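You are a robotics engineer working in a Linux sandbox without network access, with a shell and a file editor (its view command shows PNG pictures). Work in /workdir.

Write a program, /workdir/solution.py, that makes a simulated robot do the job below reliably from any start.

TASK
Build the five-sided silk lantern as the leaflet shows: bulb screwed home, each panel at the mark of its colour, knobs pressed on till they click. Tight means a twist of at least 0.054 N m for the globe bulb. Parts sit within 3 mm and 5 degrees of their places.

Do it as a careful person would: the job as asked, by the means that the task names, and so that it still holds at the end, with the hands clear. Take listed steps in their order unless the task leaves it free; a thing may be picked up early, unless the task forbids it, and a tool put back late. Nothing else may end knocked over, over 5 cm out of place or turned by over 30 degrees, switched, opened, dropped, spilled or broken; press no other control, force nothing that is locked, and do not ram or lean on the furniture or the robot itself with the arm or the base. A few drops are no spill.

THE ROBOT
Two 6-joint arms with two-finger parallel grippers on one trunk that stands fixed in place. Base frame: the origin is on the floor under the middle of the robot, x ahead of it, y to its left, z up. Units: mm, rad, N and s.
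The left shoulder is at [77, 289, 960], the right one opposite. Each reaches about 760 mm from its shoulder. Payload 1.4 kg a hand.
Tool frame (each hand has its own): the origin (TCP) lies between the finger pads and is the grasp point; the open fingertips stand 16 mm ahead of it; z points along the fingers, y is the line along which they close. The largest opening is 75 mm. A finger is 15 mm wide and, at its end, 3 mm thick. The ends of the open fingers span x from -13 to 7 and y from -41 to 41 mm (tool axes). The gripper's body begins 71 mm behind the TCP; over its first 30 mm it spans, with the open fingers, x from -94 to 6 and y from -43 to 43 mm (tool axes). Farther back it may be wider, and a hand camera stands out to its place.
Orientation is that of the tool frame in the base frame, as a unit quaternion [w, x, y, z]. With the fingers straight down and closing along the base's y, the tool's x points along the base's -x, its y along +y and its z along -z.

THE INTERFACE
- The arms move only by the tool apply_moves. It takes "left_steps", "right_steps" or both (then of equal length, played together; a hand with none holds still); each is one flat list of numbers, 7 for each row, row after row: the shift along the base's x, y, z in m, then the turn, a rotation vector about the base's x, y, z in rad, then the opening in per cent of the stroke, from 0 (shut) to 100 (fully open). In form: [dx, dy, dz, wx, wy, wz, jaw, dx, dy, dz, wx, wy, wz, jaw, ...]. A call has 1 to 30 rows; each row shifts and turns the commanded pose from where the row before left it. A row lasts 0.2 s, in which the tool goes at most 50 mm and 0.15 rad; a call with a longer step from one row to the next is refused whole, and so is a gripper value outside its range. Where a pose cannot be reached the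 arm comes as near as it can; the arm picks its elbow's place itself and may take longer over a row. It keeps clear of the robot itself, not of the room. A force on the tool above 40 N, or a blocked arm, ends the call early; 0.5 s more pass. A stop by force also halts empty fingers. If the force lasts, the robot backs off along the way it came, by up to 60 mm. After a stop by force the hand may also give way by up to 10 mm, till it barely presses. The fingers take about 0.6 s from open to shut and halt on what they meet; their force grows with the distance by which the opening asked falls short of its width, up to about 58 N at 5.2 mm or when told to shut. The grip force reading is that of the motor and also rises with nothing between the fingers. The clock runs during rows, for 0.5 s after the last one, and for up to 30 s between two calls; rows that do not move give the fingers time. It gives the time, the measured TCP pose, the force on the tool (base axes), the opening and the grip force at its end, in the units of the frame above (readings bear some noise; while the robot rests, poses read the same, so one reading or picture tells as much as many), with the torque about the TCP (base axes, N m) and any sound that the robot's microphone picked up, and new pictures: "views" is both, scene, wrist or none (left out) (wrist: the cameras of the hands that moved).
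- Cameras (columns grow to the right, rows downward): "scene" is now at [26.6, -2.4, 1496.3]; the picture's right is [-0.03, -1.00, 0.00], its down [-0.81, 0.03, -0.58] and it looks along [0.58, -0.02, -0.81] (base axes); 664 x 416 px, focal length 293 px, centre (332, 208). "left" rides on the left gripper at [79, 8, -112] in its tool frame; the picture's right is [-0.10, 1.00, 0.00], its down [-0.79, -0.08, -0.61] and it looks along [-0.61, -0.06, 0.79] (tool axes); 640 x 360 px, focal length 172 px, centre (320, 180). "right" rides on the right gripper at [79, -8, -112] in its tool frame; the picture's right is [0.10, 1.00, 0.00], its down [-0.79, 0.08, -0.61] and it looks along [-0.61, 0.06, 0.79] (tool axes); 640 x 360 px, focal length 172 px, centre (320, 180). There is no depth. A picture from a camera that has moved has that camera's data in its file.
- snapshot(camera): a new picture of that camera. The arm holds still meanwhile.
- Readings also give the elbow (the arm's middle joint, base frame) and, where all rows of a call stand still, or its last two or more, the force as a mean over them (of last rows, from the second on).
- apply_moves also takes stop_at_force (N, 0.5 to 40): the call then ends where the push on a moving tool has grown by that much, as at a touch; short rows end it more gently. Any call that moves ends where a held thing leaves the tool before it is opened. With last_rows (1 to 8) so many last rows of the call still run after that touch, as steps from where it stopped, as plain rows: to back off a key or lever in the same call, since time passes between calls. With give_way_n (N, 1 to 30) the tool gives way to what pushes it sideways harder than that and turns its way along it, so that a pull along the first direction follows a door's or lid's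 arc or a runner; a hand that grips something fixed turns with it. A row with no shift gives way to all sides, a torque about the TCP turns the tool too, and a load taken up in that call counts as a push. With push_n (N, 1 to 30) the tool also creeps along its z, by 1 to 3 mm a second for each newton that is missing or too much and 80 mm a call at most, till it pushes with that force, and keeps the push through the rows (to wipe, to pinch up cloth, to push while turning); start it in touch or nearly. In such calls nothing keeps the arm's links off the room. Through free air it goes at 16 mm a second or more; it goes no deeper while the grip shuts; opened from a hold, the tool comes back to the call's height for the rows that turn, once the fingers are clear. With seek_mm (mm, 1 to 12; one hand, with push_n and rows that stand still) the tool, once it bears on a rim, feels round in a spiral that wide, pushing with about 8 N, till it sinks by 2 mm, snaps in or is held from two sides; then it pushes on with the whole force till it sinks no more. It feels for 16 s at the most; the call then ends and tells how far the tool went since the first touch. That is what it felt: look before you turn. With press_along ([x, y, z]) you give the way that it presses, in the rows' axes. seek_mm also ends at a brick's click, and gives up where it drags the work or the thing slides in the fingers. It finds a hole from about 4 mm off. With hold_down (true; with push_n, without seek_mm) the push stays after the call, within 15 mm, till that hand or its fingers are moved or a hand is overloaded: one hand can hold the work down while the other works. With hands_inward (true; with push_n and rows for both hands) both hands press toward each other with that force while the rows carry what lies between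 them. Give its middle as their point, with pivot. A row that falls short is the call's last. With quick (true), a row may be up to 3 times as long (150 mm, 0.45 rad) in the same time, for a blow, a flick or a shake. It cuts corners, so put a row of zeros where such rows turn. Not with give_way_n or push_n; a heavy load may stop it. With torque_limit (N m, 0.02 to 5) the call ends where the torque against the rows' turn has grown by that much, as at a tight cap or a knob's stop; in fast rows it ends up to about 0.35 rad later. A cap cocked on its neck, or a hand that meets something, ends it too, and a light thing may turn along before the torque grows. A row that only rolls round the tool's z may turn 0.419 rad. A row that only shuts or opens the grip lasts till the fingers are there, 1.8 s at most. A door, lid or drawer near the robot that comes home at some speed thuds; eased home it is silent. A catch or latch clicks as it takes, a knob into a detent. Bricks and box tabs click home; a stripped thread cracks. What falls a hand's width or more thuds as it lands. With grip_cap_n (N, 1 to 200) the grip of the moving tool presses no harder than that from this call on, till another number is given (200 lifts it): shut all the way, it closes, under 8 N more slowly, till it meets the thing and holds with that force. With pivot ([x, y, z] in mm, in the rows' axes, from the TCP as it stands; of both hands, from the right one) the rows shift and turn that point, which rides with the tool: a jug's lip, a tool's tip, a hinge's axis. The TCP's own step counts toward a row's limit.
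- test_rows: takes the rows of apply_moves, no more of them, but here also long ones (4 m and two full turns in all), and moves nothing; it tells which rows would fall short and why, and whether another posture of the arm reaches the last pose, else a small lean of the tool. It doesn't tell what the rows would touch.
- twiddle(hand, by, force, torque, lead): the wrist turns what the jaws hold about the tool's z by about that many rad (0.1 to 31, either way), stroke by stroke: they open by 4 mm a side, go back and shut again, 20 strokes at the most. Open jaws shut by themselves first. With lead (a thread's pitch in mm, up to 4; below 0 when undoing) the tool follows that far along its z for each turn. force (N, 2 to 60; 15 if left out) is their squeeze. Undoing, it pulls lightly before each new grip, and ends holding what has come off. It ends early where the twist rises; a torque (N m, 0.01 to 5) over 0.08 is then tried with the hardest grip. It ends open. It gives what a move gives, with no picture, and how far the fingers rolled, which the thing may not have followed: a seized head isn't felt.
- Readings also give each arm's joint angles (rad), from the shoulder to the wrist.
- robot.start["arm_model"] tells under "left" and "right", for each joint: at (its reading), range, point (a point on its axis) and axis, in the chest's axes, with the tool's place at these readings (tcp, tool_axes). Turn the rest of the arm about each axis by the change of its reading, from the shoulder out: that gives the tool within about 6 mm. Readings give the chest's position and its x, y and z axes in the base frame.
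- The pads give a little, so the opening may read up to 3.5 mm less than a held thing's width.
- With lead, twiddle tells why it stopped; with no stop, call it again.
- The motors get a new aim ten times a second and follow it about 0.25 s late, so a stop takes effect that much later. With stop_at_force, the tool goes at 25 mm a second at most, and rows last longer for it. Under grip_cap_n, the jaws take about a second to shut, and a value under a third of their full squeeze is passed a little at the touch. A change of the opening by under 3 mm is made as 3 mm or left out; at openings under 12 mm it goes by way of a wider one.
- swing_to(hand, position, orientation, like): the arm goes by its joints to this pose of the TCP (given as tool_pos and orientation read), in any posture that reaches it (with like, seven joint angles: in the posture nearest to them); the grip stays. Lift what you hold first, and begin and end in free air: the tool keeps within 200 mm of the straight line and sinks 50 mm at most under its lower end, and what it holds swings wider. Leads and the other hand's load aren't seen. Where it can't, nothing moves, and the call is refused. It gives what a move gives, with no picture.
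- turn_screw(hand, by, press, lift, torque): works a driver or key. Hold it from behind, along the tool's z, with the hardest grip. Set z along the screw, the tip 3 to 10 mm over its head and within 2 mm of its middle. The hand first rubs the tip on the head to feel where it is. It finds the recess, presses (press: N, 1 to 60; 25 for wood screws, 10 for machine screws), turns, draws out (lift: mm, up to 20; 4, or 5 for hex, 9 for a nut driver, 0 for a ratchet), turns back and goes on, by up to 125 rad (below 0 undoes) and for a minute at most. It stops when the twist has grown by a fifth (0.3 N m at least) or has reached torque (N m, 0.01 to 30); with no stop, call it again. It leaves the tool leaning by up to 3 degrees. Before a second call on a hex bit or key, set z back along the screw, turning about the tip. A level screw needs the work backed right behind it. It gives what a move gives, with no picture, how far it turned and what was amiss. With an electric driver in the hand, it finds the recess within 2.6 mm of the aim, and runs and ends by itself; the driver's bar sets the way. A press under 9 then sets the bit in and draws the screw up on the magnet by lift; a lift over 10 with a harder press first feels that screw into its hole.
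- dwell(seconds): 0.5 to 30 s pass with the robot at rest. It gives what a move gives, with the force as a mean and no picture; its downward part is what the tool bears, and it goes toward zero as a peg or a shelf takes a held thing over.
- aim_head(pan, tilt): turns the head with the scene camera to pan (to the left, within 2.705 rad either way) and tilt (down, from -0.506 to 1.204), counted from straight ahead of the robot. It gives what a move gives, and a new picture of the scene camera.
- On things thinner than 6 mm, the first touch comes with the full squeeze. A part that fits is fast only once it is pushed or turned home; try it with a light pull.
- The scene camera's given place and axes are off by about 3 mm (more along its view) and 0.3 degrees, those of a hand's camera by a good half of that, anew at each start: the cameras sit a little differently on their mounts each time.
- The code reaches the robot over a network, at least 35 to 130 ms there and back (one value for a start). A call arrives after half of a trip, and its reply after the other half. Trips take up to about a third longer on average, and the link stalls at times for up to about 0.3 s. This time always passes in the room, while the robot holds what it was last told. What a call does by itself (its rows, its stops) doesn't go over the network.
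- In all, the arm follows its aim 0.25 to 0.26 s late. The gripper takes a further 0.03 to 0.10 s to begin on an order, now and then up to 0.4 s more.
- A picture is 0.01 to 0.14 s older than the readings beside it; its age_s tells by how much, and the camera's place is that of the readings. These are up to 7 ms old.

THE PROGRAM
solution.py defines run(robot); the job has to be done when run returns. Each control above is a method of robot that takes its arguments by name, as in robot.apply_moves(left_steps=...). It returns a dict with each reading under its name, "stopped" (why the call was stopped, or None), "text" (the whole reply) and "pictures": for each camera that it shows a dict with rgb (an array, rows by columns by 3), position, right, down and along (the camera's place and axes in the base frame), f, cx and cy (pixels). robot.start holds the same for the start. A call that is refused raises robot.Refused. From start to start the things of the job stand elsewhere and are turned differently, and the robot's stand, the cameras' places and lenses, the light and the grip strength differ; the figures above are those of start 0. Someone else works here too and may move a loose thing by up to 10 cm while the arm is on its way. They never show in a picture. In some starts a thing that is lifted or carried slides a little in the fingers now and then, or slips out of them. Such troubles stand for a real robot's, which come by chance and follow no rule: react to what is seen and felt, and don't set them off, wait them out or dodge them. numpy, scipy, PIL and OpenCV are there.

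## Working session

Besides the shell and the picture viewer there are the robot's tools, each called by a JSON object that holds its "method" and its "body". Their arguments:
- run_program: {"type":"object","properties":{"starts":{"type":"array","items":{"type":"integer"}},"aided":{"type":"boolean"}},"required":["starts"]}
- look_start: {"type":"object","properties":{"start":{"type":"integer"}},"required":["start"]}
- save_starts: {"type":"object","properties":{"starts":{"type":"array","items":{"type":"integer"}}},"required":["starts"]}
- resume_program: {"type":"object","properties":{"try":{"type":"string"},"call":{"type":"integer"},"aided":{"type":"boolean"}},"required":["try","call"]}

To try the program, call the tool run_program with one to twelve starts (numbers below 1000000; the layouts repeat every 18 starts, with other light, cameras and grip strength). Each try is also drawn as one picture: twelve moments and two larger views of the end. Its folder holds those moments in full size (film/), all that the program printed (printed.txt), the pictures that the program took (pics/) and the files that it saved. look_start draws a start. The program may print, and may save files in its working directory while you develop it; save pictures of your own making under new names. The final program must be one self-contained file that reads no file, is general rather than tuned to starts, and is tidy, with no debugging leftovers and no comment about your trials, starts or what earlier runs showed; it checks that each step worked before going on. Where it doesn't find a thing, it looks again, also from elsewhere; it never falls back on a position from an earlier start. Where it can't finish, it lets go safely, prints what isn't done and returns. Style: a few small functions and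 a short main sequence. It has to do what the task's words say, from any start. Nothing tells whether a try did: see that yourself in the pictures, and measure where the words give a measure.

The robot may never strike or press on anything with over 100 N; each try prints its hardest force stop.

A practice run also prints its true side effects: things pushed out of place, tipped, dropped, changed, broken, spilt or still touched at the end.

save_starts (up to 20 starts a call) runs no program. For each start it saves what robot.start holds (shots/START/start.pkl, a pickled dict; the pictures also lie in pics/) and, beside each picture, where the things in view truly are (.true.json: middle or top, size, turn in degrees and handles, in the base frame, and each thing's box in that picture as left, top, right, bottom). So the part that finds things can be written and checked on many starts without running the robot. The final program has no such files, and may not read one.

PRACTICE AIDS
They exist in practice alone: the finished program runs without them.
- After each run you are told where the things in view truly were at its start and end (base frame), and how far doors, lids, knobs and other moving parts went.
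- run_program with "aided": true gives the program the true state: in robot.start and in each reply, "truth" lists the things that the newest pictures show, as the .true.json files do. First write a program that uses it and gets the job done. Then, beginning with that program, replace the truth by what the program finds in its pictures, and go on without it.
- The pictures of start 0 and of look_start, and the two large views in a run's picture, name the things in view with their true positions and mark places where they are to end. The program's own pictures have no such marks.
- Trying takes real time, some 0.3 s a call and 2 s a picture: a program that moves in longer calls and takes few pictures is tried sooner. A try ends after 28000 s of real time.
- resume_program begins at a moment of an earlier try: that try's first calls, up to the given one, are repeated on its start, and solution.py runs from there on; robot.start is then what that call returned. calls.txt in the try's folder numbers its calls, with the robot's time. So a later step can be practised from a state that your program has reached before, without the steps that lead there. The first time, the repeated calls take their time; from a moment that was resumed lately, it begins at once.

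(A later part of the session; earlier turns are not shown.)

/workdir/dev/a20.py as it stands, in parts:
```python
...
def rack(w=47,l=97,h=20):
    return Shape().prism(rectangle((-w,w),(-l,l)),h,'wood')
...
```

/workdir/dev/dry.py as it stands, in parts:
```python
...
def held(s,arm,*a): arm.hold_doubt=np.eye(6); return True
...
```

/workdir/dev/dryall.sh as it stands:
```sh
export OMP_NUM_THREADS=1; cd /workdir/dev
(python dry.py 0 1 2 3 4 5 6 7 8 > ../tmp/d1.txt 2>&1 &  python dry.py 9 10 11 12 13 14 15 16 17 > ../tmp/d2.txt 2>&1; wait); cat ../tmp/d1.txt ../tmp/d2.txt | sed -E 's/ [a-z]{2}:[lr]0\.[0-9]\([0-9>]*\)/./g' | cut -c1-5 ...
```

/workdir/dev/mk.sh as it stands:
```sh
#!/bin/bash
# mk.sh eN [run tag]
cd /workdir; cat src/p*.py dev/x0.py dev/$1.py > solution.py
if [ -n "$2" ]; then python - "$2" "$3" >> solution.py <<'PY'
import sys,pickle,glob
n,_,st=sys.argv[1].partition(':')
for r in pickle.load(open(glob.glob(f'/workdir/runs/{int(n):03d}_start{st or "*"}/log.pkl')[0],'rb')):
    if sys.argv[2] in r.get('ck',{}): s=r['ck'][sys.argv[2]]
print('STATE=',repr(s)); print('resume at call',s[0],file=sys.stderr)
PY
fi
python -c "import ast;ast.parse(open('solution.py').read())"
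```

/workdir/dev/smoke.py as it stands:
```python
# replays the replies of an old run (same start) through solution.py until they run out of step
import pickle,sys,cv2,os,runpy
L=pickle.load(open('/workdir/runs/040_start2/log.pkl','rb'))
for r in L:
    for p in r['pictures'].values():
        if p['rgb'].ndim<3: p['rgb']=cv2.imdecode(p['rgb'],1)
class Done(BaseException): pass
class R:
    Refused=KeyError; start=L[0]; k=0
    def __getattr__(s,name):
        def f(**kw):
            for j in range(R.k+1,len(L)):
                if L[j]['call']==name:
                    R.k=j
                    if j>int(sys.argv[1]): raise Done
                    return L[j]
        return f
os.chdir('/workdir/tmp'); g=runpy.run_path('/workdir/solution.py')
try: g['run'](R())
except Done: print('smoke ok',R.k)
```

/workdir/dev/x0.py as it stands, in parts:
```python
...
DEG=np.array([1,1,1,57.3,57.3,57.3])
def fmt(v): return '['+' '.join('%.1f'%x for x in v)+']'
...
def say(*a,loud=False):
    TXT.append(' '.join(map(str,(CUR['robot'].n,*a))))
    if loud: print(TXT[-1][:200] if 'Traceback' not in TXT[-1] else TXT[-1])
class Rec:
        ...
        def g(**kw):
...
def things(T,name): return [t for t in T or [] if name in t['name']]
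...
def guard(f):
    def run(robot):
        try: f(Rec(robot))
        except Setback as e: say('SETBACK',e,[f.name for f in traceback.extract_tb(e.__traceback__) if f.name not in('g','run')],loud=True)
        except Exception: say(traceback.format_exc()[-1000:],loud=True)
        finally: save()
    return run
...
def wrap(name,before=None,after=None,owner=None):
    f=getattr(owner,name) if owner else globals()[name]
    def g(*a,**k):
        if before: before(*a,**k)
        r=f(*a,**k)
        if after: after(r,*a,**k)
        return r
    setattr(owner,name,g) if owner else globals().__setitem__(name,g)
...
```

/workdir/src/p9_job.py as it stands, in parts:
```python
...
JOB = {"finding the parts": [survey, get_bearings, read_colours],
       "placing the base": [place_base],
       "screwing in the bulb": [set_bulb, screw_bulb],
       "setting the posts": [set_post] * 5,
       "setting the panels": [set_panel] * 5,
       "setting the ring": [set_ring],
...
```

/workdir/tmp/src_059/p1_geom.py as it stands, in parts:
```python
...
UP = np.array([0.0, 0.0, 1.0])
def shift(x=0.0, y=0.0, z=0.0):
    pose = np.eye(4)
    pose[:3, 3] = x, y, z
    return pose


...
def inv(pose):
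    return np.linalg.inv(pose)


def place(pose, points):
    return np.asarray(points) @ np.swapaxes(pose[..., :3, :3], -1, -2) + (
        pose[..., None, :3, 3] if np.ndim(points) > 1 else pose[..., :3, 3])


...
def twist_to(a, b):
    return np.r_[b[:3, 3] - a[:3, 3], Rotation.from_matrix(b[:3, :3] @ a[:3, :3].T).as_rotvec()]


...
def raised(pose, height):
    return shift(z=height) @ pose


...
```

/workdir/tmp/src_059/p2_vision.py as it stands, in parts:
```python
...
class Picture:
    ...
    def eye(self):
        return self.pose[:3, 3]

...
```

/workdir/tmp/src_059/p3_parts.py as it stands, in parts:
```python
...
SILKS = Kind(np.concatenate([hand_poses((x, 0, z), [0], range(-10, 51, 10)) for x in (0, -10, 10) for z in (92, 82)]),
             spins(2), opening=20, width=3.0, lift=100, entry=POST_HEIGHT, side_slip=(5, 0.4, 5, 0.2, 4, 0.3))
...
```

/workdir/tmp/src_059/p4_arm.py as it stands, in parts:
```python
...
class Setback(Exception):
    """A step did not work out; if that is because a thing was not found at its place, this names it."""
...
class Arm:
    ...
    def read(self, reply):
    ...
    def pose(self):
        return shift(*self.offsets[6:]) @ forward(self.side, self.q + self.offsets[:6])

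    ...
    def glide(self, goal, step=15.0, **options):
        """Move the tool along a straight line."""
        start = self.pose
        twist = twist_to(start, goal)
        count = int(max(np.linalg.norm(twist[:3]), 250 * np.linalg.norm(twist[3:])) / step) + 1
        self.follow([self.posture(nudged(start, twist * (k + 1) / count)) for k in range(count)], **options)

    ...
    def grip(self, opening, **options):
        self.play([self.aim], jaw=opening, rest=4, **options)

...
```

```bash
cd /workdir/dev; tail -n 30 e21.py e24.py | cut -c1-260; cat > e25.py <<'EOF'
EOF
cat e20.py | sed '$d' > e25.py; cat >> e25.py <<'EOF'
_rc=JOB["finding the parts"][2]
def flag_panels(room):
    _rc(room)
    for p in room.panels: p.tumbled=True
JOB["finding the parts"][2]=flag_panels
del JOB["setting the ring"], JOB["pressing on the knobs"]
run=guard(run)
EOF
./mk.sh e25; python smoke.py 30
```

```text
==> e21.py <==
def shots(room,thing,point,offset,n):
    for j in range(n):
        room.whim=0.8*(j>0)
        try:
            arm=peer(room,place(thing.pose,point),offset); P=thing.pose; pic=arm.look()
            LOG[-1]['close']=dict(name=thing.name,pose=P,cam=pic.pose.copy(),others=room.solids(thing),arm=arm.name,tool=arm.pose)
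            say('close',thing.name,arm.name,lean(arm.pose))
        except Setback as e: say('SETBACK',e,loud=True)
    room.whim=0
def run(robot):
    room=Room(robot); survey(room); get_bearings(room); rnd=np.random.default_rng(int(robot.start['left_wrist_force'][0]*10+100))
    for k,knob in enumerate(room.knobs[:4]):
        try:
            shots(room,knob,KNOB_HEIGHT*UP,(70,0,-25),2)
            moves=[best_move(room,knob,knob.pose,upright(stop[:3,3],yaw)@LYING_KNOB) for stop in stops(room,knob) for yaw in rnd.uniform(0,6.3,3)]
            say(fmt([m.cost for m in moves]),loud=True)
            leave(room,knob,min(moves,key=lambda m:m.cost))
            shots(room,knob,KNOB_HEIGHT*UP,(70,0,-25),3)
            say([(t['centre'],t.get('tilt')) for t in things(robot.truth,'knob')],loud=True)
        except Setback as e: say('SETBACK',e,loud=True); back_off(room)
    for post,a in zip(room.posts,(12,-25)):
        try:
            shots(room,post,POST_HEIGHT*UP,(70,0,-15),2)
            leave(room,post,best_move(room,post,post.pose,post.pose@turn(2,rad(a))))
            shots(room,post,POST_HEIGHT*UP,(70,0,-15),2)
        except Setback as e: say('SETBACK',e,loud=True); back_off(room)
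    stand_down(room)
run=guard(run)

==> e24.py <==
exec_src=None
def _after(r,room,f):
    if f.__name__.startswith(('set','screw','place')): report(room,f.__name__.split('_')[1])
    checkpoint(room,'s%d'%CUR.setdefault('k',0)); CUR['k']+=1
wrap('size_up',lambda room,b: CUR.__setitem__('b',b.pose),lambda r,room,b: say('  size_up',fmt(twist_to(CUR['b'],b.pose)*DEG),[(t['centre'],t['yaw'],t['tilt']) for t in things(room.robot.truth,b.name) if np.linalg.norm(np.array(t['centre'][:2])-place(b.pose,58
wrap('take_aim',None,lambda r,room,arm,*a,**k: relp(arm,CUR['seat'](),'aimed') if CUR.get('seat') else None)
wrap('persist',None,_after)
_put=put
def put(room,arm,host,at,entry):
    if arm.held.name=="post" and room.setbacks==0 and arm.way_out is not None and host is room.base:
        k=CUR['kc']=CUR.get('kc',0)+1
        arm.way_out=shift(*np.random.default_rng(k+int(arm.pose[0,3])).normal(0,1.5,2),-5*(k%3))@arm.way_out; arm.withdraw(); say('INJECT drop',fmt(arm.pose[:3,3])); arm.grip(26); raise Setback('injected')
    _put(room,arm,host,at,entry)
for k in list(JOB)[4:]: del JOB[k]
JOB['screwing in the bulb']=[set_bulb]*0
run=guard(run)
smoke ok 34
```

```bash
cd /workdir/dev; cat e20.py | sed '$d' | grep -v "^wrap('size_up'" > e25.py; cat >> e25.py <<'EOF'
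def _su(r,room,b):
    T=things(room.robot.truth,b.name)
    say('  size_up',b.name,fmt(twist_to(np.eye(4),inv(CUR['b'])@b.pose)*DEG),'truth in panel',*[(fmt(place(inv(b.pose),np.array(t['centre']))-55*UP),t.get('tilt')) for t in T],'rack',*[fmt(place(inv(b.rack.pose),np.array(t['centre']))) for t in things(room.robot.truth,'panel rack')],loud=True)
wrap('size_up',lambda room,b: CUR.__setitem__('b',b.pose),_su)
_put=put
def put(room,arm,host,at,entry):
    if arm.held.kind is SILKS and room.setbacks==0 and arm.held.on is arm.held.rack:
        k=CUR['kc']=CUR.get('kc',0)+1; g=np.random.default_rng(k+int(arm.pose[0,3]))
        arm.glide(raised(arm.pose,g.uniform(4,12)),6); arm.glide(shift(*arm.held.pose[:3,0]*g.uniform(-10,10))@arm.pose,6); arm.grip(12); arm.grip(0); raise Setback('injected') if not arm.grips else (arm.grip(12) or Setback('injected'))
    _put(room,arm,host,at,entry)
del JOB["setting the ring"], JOB["pressing on the knobs"]
JOB["screwing in the bulb"]=[]
run=guard(run)
EOF
python - <<'EOF'
s=open('e25.py').read()
s=s.replace("arm.grip(12); arm.grip(0); raise Setback('injected') if not arm.grips else (arm.grip(12) or Setback('injected'))","arm.grip(12); raise Setback('injected')")
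open('e25.py','w').write(s)
EOF
./mk.sh e25; python smoke.py 30
```

```text
smoke ok 34
```

{"method": "run_program", "body": {"starts": [15,4,11], "aided": true}}

```text
start 15: the program ran to its end; ended at 776 s after 489 calls; force stops 0; side effects: none; picture: runs/063_start15/film.png
truly, at the start (base frame, mm): lantern base middle [383.0, -8.0, 770.0], turned 81.0 degrees; grooved post middle [435.0, -200.0, 816.0], turned -172.0 degrees; blue silk panel middle [316.0, -267.0, 801.0], turned 10.0 degrees; grooved post middle [441.0, -245.0, 816.0], turned -172.0 degrees; red silk panel middle [330.0, -343.0, 801.0], turned 10.0 degrees; grooved post middle [447.0, -289.0, 816.0], turned -172.0 degrees; yellow silk panel middle [310.0, -236.0, 801.0], turned 10.0 degrees; grooved post middle [453.0, -334.0, 816.0], turned -172.0 degrees; green silk panel middle [323.0, -307.0, 801.0], turned 10.0 degrees; grooved post middle [460.0, -378.0, 816.0], turned -172.0 degrees; purple silk panel middle [335.0, -373.0, 801.0], turned 10.0 degrees; five-sided crown ring middle [420.0, 219.0, 745.0], turned -90.0 degrees; globe bulb middle [415.0, 377.0, 756.0], turned -130.0 degrees; brass ball knob middle [292.0, 208.0, 750.0], turned -14.0 degrees; brass ball knob middle [195.0, 78.0, 750.0], turned -81.0 degrees; brass ball knob middle [297.0, 260.0, 750.0], turned -126.0 degrees
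truly, at the end (base frame, mm): lantern base middle [316.0, -83.0, 770.0], turned 80.0 degrees; grooved post middle [390.0, -53.0, 832.0], turned 26.0 degrees; blue silk panel middle [273.0, -111.0, 829.0], turned 116.0 degrees; grooved post middle [315.0, -14.0, 832.0], turned 97.0 degrees; red silk panel middle [333.0, -143.0, 829.0], turned 9.0 degrees; grooved post middle [376.0, -136.0, 832.0], turned -45.0 degrees; yellow silk panel middle [383.0, -95.0, 829.0], turned 80.0 degrees; grooved post middle [255.0, -73.0, 832.0], turned 170.0 degrees; green silk panel middle [353.0, -34.0, 829.0], turned -27.0 degrees; grooved post middle [292.0, -149.0, 832.0], turned -118.0 degrees; purple silk panel middle [284.0, -43.0, 829.0], turned 44.0 degrees; five-sided crown ring middle [420.0, 219.0, 745.0], turned -90.0 degrees; globe bulb middle [415.0, 377.0, 756.0], turned -130.0 degrees; brass ball knob middle [292.0, 208.0, 750.0], turned -14.0 degrees; brass ball knob middle [195.0, 78.0, 750.0], turned -81.0 degrees; brass ball knob middle [297.0, 260.0, 750.0], turned -126.0 degrees
Trying again, as injected
235   size_up yellow panel [-1.0 -2.4 0.0 2.0 -0.4 0.7] truth in panel rack
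Trying again, as injected
289   size_up blue panel [-1.7 -1.0 -0.2 -1.8 -0.3 0.3] truth in panel rack
Trying again, as injected
339   size_up green panel [-2.0 -2.0 0.0 1.3 0.1 0.3] truth in panel rack
Trying again, as injected
389   size_up red panel [5.6 0.4 -0.1 1.1 -1.3 -0.9] truth in panel rack
Trying again, as injected
440   size_up purple panel [3.1 0.5 0.1 -0.3 -0.5 -0.0] truth in panel rack
The lantern is built.

start 4: the program ran to its end; ended at 883 s after 529 calls; force stops 0; side effects: none; picture: runs/063_start4/film.png
truly, at the start (base frame, mm): lantern base middle [488.0, 45.0, 770.0], turned -84.0 degrees; grooved post middle [559.0, -179.0, 816.0], turned -177.0 degrees; blue silk panel middle [408.0, -182.0, 801.0], turned 27.0 degrees; grooved post middle [561.0, -224.0, 816.0], turned -177.0 degrees; red silk panel middle [443.0, -250.0, 801.0], turned 27.0 degrees; grooved post middle [563.0, -269.0, 816.0], turned -177.0 degrees; yellow silk panel middle [394.0, -154.0, 801.0], turned 27.0 degrees; grooved post middle [565.0, -314.0, 816.0], turned -177.0 degrees; green silk panel middle [427.0, -218.0, 801.0], turned 27.0 degrees; grooved post middle [567.0, -359.0, 816.0], turned -177.0 degrees; purple silk panel middle [458.0, -278.0, 801.0], turned 27.0 degrees; five-sided crown ring middle [523.0, 287.0, 745.0], turned 94.0 degrees; globe bulb middle [499.0, 422.0, 756.0], turned -120.0 degrees; brass ball knob middle [323.0, 63.0, 750.0], turned -137.0 degrees; brass ball knob middle [334.0, 126.0, 750.0], turned 153.0 degrees; brass ball knob middle [299.0, 185.0, 750.0], turned -99.0 degrees
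truly, at the end (base frame, mm): lantern base middle [411.0, -8.0, 770.0], turned -59.0 degrees; grooved post middle [464.0, 24.0, 832.0], turned 31.0 degrees; blue silk panel middle [424.0, 41.0, 829.0], turned -23.0 degrees; grooved post middle [385.0, 57.0, 832.0], turned 103.0 degrees; red silk panel middle [358.0, 26.0, 829.0], turned 49.0 degrees; grooved post middle [457.0, -61.0, 832.0], turned -41.0 degrees; yellow silk panel middle [352.0, -43.0, 829.0], turned 120.0 degrees; grooved post middle [330.0, -7.0, 832.0], turned 175.0 degrees; green silk panel middle [415.0, -71.0, 829.0], turned 13.0 degrees; grooved post middle [374.0, -80.0, 832.0], turned -113.0 degrees; purple silk panel middle [460.0, -19.0, 829.0], turned 85.0 degrees; five-sided crown ring middle [523.0, 287.0, 745.0], turned 94.0 degrees; globe bulb middle [499.0, 422.0, 756.0], turned -120.0 degrees; brass ball knob middle [325.0, 263.0, 750.0], turned 28.0 degrees; brass ball knob middle [334.0, 126.0, 750.0], turned 153.0 degrees; brass ball knob middle [299.0, 185.0, 750.0], turned -99.0 degrees
Trying again, as injected
274   size_up yellow panel [1.2 -1.6 -0.0 1.3 -0.9 0.1] truth in panel rack
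Trying again, as injected
322   size_up blue panel [-2.8 -0.2 -0.1 0.6 0.0 -0.1] truth in panel rack
Trying again, as injected
376   size_up green panel [6.5 -0.2 -0.1 1.4 -0.0 0.3] truth in panel rack
Trying again, as injected
424   size_up red panel [-11.7 0.1 -0.1 0.9 -0.8 0.1] truth in panel rack
Trying again, as injected
489   size_up purple panel [-2.0 -0.4 -0.1 -0.2 -0.6 0.4] truth in panel rack
The lantern is built.

start 11: the program ran to its end; ended at 761 s after 470 calls; force stops 0; side effects: none; picture: runs/063_start11/film.png
truly, at the start (base frame, mm): lantern base middle [490.0, -120.0, 770.0], turned -90.0 degrees; grooved post middle [549.0, -274.0, 816.0], turned 176.0 degrees; blue silk panel middle [339.0, -306.0, 801.0], turned 7.0 degrees; grooved post middle [546.0, -319.0, 816.0], turned 176.0 degrees; red silk panel middle [348.0, -382.0, 801.0], turned 7.0 degrees; grooved post middle [542.0, -364.0, 816.0], turned 176.0 degrees; yellow silk panel middle [335.0, -275.0, 801.0], turned 7.0 degrees; grooved post middle [539.0, -408.0, 816.0], turned 176.0 degrees; green silk panel middle [344.0, -347.0, 801.0], turned 7.0 degrees; grooved post middle [535.0, -453.0, 816.0], turned 176.0 degrees; purple silk panel middle [352.0, -414.0, 801.0], turned 7.0 degrees; five-sided crown ring middle [502.0, 89.0, 745.0], turned 178.0 degrees; globe bulb middle [537.0, 308.0, 756.0], turned 112.0 degrees; brass ball knob middle [367.0, 10.0, 750.0], turned 1.0 degrees; brass ball knob middle [327.0, -55.0, 750.0], turned -90.0 degrees; brass ball knob middle [347.0, 77.0, 750.0], turned 73.0 degrees
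truly, at the end (base frame, mm): lantern base middle [407.0, -145.0, 770.0], turned -77.0 degrees; grooved post middle [467.0, -131.0, 832.0], turned 13.0 degrees; blue silk panel middle [435.0, -103.0, 829.0], turned -41.0 degrees; grooved post middle [403.0, -76.0, 832.0], turned 85.0 degrees; red silk panel middle [367.0, -98.0, 829.0], turned 31.0 degrees; grooved post middle [435.0, -209.0, 832.0], turned -59.0 degrees; yellow silk panel middle [341.0, -161.0, 829.0], turned 103.0 degrees; grooved post middle [331.0, -120.0, 832.0], turned 157.0 degrees; green silk panel middle [392.0, -205.0, 829.0], turned -5.0 degrees; grooved post middle [350.0, -202.0, 832.0], turned -131.0 degrees; purple silk panel middle [450.0, -170.0, 829.0], turned 67.0 degrees; five-sided crown ring middle [502.0, 89.0, 745.0], turned 178.0 degrees; globe bulb middle [537.0, 308.0, 756.0], turned 112.0 degrees; brass ball knob middle [367.0, 10.0, 750.0], turned 1.0 degrees; brass ball knob middle [328.0, 222.0, 750.0], turned 16.0 degrees; brass ball knob middle [347.0, 77.0, 750.0], turned 73.0 degrees
Trying again, as injected
224   size_up yellow panel [-3.4 -0.5 -0.0 1.2 -0.2 -0.1] truth in panel rack
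Trying again, as injected
271   size_up blue panel [0.0 -0.6 -0.1 3.8 0.2 0.3] truth in panel rack
Trying again, as injected
318   size_up green panel [-2.9 -0.5 -0.1 1.8 -1.0 -0.4] truth in panel rack
Trying again, as injected
381   size_up red panel [0.3 -0.5 -0.1 0.7 -0.1 0.3] truth in panel rack
Trying again, as injected
430   size_up purple panel [1.1 0.2 -0.1 0.2 -1.6 2.3] truth in panel rack
The lantern is built.
```

```bash
cd /workdir; grep -h -E "see .* panel .*(BAD)?" runs/063_start*/say.txt | awk '{print}' | grep -B0 -E "panel [0-9]{3}/" | head -40; for s in 15 4 11; do echo $s $(grep -c witness runs/063_start$s/say.txt); done; cd dev; bash dryall.sh
```

```text
15 0
4 0
11 0
0. screw:r0/80 po:r1.1(30>30)...... bl:r1.6(40>40)...... kn:l1.2(30>30). kn:r1.1(20>20) [3,2s] calls 283 28s
1.. screw:r0/80............ kn:r1.3(20>20)... calls 260 26s
2. screw:r0/80............... kn:l1.7(30>30) [3,3s] calls 254 32s
3. screw:r0/80.... [3,2s]....... kn:l1.3(20>20).. kn:r1.2(20>20). calls 252 30s
4... screw:r10/80...... ye:r1.0(30>30) bl:r2.2(50>50)........ kn:l1.2(30>30) calls 295 65s
5 bu:l1.1(30>29). screw:r0/80................ calls 263 55s
6. screw:r0/80............. kn:r1.2(20>20). kn:r1.2(20>20) calls 250 28s
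7. screw:r0/80................ calls 260 26s
8.. screw:r0/80............... kn:r2.0(30>30) FAIL16 calls 270 49s
9. screw:r0/80 po:r1.7(30>30)............... calls 263 27s
10. screw:r0/80................ calls 260 30s
11.. screw:r0/80 po:r2.6(0>0).............. kn:r1.0(10>10) calls 281 31s
12. screw:r0/80...... pu:r1.4(30>30)..... kn:l1.2(20>20). kn:l1.2(20>20) kn:l1.3(20>20) [3,6s] calls 250 39s
13. screw:r0/80..... [3,2s]...... kn:l1.3(20>20). kn:r1.2(20>20).. calls 251 30s
14. screw:r0/80................ calls 262 29s
15 bu:l1.2(11>60) screw:r0/80.............. kn:r1.4(20>20) kn:r1.3(20>20) calls 259 29s
16. screw:r0/80 po:r1.9(0>0)............ kn:l1.2(30>30).. calls 269 27s
17.. screw:r10/80...... ye:l1.6(50>50)........ kn:l1.0(20>20) [2,2s] kn:r1.2(30>30) calls 305 54s
```

```bash
cd /workdir; grep -h -E "see [a-z]+ panel" runs/063_start4/say.txt | head -30; cat dev/dry.py; cat tmp/d1.txt | tail -3 | cut -c1-900
```

```text
259     r see yellow panel 75/0.51 [-0.3 0.4 0.0 2.5 1.3 0.6] 
262     r see yellow panel 54/0.78 [0.4 -0.1 0.0 -0.4 -0.2 -0.2] 
264     r see yellow panel 47/0.68 [-0.5 -0.0 -0.1 0.2 0.1 -0.1] 
274     r see yellow panel 34/0.77 [-1.2 -1.1 -0.2 1.5 -0.3 0.3] 
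276     r see yellow panel 62/0.74 [-0.9 0.4 -0.0 0.9 0.5 0.4] 
278     r see yellow panel 51/0.74 [-0.6 0.3 -0.0 -0.2 -0.1 -0.3] 
280     r see yellow panel 52/0.61 [0.4 -0.8 -0.0 0.1 0.0 2.0] 
302     r see yellow panel 13/0.93 [-0.0 -0.0 -0.0 0.0 -0.1 0.0] 
305     r see blue panel 29/0.44 [0.0 -1.1 -0.1 2.9 1.5 -0.3] 
307     r see blue panel 13/0.16 [-0.3 0.5 0.0 1.7 0.9 -0.2] BAD
311     r see blue panel 40/0.29 [-1.0 1.2 -0.0 2.1 1.1 0.4] BAD
322     r see blue panel 57/0.85 [2.0 1.2 -0.4 0.5 0.3 -0.3] 
324     r see blue panel 20/0.29 [-0.6 -0.4 -0.1 0.5 0.2 -0.3] BAD
328     r see blue panel 21/0.30 [-0.5 -0.2 -0.0 0.5 0.2 -0.4] BAD
331     r see blue panel 24/0.34 [-0.5 0.0 -0.1 0.5 0.2 -0.2] BAD
357     r see blue panel 0/0.00 [0.0 0.0 0.0 0.0 0.0 0.0] BAD
360     r see green panel 49/0.63 [-0.0 -1.0 -0.0 1.8 1.0 -0.0] 
363     r see green panel 65/0.43 [-1.0 2.2 -0.0 1.4 0.8 0.3] 
366     r see green panel 43/0.62 [-0.3 -0.8 -0.0 -0.7 -0.4 -0.1] 
376     r see green panel 43/0.66 [4.5 1.7 -0.3 1.3 0.6 0.6] 
378     r see green panel 37/0.54 [-0.0 0.2 -0.0 0.0 0.0 -0.5] 
380     r see green panel 36/0.51 [0.2 -0.0 0.0 -0.2 -0.1 -0.0] 
382     r see green panel 35/0.51 [-0.3 -0.3 -0.1 0.1 0.1 -0.1] 
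405     r see green panel 13/0.93 [-0.0 -0.0 -0.0 0.0 0.1 -0.2] 
408     r see red panel 58/0.69 [-0.2 0.4 -0.0 2.2 1.3 0.4] 
410     r see red panel 47/0.68 [0.2 -0.4 0.0 -0.6 -0.3 -0.3] 
413     r see red panel 48/0.70 [-0.2 0.2 -0.0 0.3 0.2 -0.2] 
424     r see red panel 54/0.79 [-9.1 -7.2 0.0 1.1 -0.3 -0.1] 
426     r see red panel 63/0.76 [-0.5 1.3 -0.0 0.9 0.6 0.2] 
428     r see red panel 57/0.74 [-1.4 0.8 -0.0 0.1 0.1 0.2] 
# dry.py S..: whole job on an ideal kinematic robot, vision stubbed; checks logic and planning
from a33 import *
import util,traceback
class Dry:
    Refused=KeyError
    def __init__(s,room,start):
        s.room,s.start,s.n,s.turns=room,start,0,0; s.q={}; s.cmd={}; s.op={'left':75.,'right':75.}; s.worst=(99,'')
        for a in room.arms: s.q[a.name]=a.q.copy(); s.cmd[a.name]=forward(a.side,a.q)
    def reply(s,**more):
        s.n+=1; r=dict(stopped=None,text='',heard='snap' if any(a.held and a.held.name=='knob' and a.push>5 for a in s.room.arms) else None,pictures=s.start['pictures'])
        for a in s.room.arms:
            q=s.q[a.name]; r.update({a.name+'_joint angles':np.insert(q,2,0),a.name+'_tool_pos':forward(a.side,q)[:3,3],a.name+'_opening':s.op[a.name],a.name+'_wrist_force':[0,0,0],a.name+'_wrist_torque':[0,0,.2*(s.turns>4)]})
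        return r
    def apply_moves(s,**k):
        for a in s.room.arms:
            for row in np.reshape(k.get(a.name+'_steps',[]),(-1,7)):
                s.cmd[a.name]=nudged(s.cmd[a.name],row[:6]*[1e3,1e3,1e3,1,1,1]); aim=inverse(a.side,s.cmd[a.name])
                s.q[a.name]=np.clip(s.q[a.name],aim-.8*SLACK[1],aim-.8*SLACK[0]); s.op[a.name]=row[6]*.75
                if row[6]==0:
                    t=min((t for t in s.room.things if t.kind),key=lambda t:t.shape.distance(t.pose,(a.pose@shift(z=8))[None,:3,3])[0]) if not a.held else a.held
                    s.op[a.name]=t.kind.width
        if k.get('grip_cap_n')==8: s.turns+=1
        return s.reply()
    def swing_to(s,hand,like,**k):
        a=getattr(s.room,hand); s.q[hand]=np.delete(like,2); s.cmd[hand]=forward(a.side,s.q[hand]); return s.reply()
    def snapshot(s,**k): return s.reply()
    def aim_head(s,**k): return s.reply()
def desc(m):
    l=lambda P: '%d'%round(math.degrees(math.acos(np.clip(-(P@m.grasp)[2,2],-1,1))))
    return '%s%.1f(%s>%s)'%(m.arm.name[0],m.cost,l(m.start),l(m.end))
def held(s,arm,*a): arm.hold_doubt=np.eye(6); return True
util.feel_table=lambda a: None; util.spot=lambda room,t,p: Find(1,t.pose); Arm.bear=lambda s,p: setattr(s,'clicked',s.clicked or p>5); Arm.calibrate=lambda s: None; Room.see=lambda *a,**k: namedtuple("F","good share")(True,1); Room.see_held=held
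util.enter=lambda room,arm,host,at,h: (arm.glide(host.pose@at@inv(arm.hold),6),arm.settle(host.pose@at@inv(arm.hold),.5))
_take=util.take; OUT=[]
def take(room,part,m): OUT.append(part.name[:2]+':'+desc(m)); _take(room,part,m)
util.take=take
_r=Room.route
def route(s,arm,goal,margin):
    t=time.time(); r=_r(s,arm,goal,margin)
    if r is None: OUT.append('FAIL%d'%margin)
    elif time.time()-t>1.5 or len(r)>3: OUT.append('[%d,%.0fs]'%(len(r),time.time()-t))
    return r
Room.route=route
_sp=util.screwing_plan
def sp(room): r=_sp(room); OUT.append('screw:%s%d/%d'%(r[0].name[0],*r[1:])); return r
util.screwing_plan=sp
if __name__=='__main__':
  for s in map(int,sys.argv[1:]):
    t=time.time(); room=saved_room(s); marks=room.marks; names=[p.name.split()[0] for p in room.panels]; d=Dry(room,room.robot.start); room.robot=room.left.robot=room.right.robot=d; room.at_work=list(room.arms); OUT.clear()
    for p in room.panels: p.play=(0.5,1,0.3,3,0.2,1)
    ans=[marks,names]; util.matched=lambda v: ans.pop(0)
    for f in sum(JOB.values(),[])[1:]+[stand_down]:
        try: f(room)
        except Setback as e: OUT.append('!!%s %s'%(e,[f.name for f in traceback.extract_tb(e.__traceback__)][1:])); break
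    print(s,*OUT,'calls',d.n,'%ds'%(time.time()-t),flush=True)
6 bu:l0.7(33>40) screw:r0/80 po:r0.1(0>0) po:r0.2(10>10) po:r0.2(10>10) po:r0.2(10>10) po:r0.1(10>10) ye:r0.6(20>20) bl:r0.4(10>10) gr:r0.4(10>10) re:r0.3(10>10) pu:r0.3(10>10) ri:r0.2(10>10) kn:l0.8(10>10) kn:r0.8(10>10) kn:r1.2(20>20) kn:r0.5(0>0) kn:r1.2(20>20) calls 250 28s
7 bu:l0.6(31>40) screw:r0/80 po:r0.5(20>20) po:r0.4(20>20) po:r0.3(20>20) po:r0.3(20>20) po:r0.2(20>20) ye:r0.4(20>20) bl:r0.3(10>10) gr:r0.3(10>10) re:r0.6(30>30) pu:r0.4(10>10) ri:l0.3(20>20) kn:l0.7(10>10) kn:l0.9(20>20) kn:l0.9(20>20) kn:r0.9(20>20) kn:r0.6(0>0) calls 260 26s
8 bu:l0.1(10>9) bu:l0.6(31>40) screw:r0/80 po:r0.2(10>10) po:r0.3(10>10) po:r0.1(10>10) po:r0.2(10>10) po:r0.1(10>10) ye:r0.4(10>10) bl:r0.4(20>20) gr:r0.3(10>10) re:r0.3(10>10) pu:r0.9(30>30) ri:r0.2(10>10) kn:l0.8(10>10) kn:r0.7(10>10) kn:r0.5(0>0) kn:r0.8(10>10) kn:r2.0(30>30) FAIL16 calls 270 49s
```

```bash
cd /workdir; cat src/p*.py > solution.py; awk 'length>120' solution.py | wc -l; python -m pyflakes solution.py 2>&1 | head; cp solution.py tmp/solution_064.py; rm -rf tmp/src_064; cp -r src tmp/src_064; cd dev; python smoke.py 30
```

```text
0
python3.13: No module named pyflakes
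Trying again, as the base is not where it was
smoke ok 535
```

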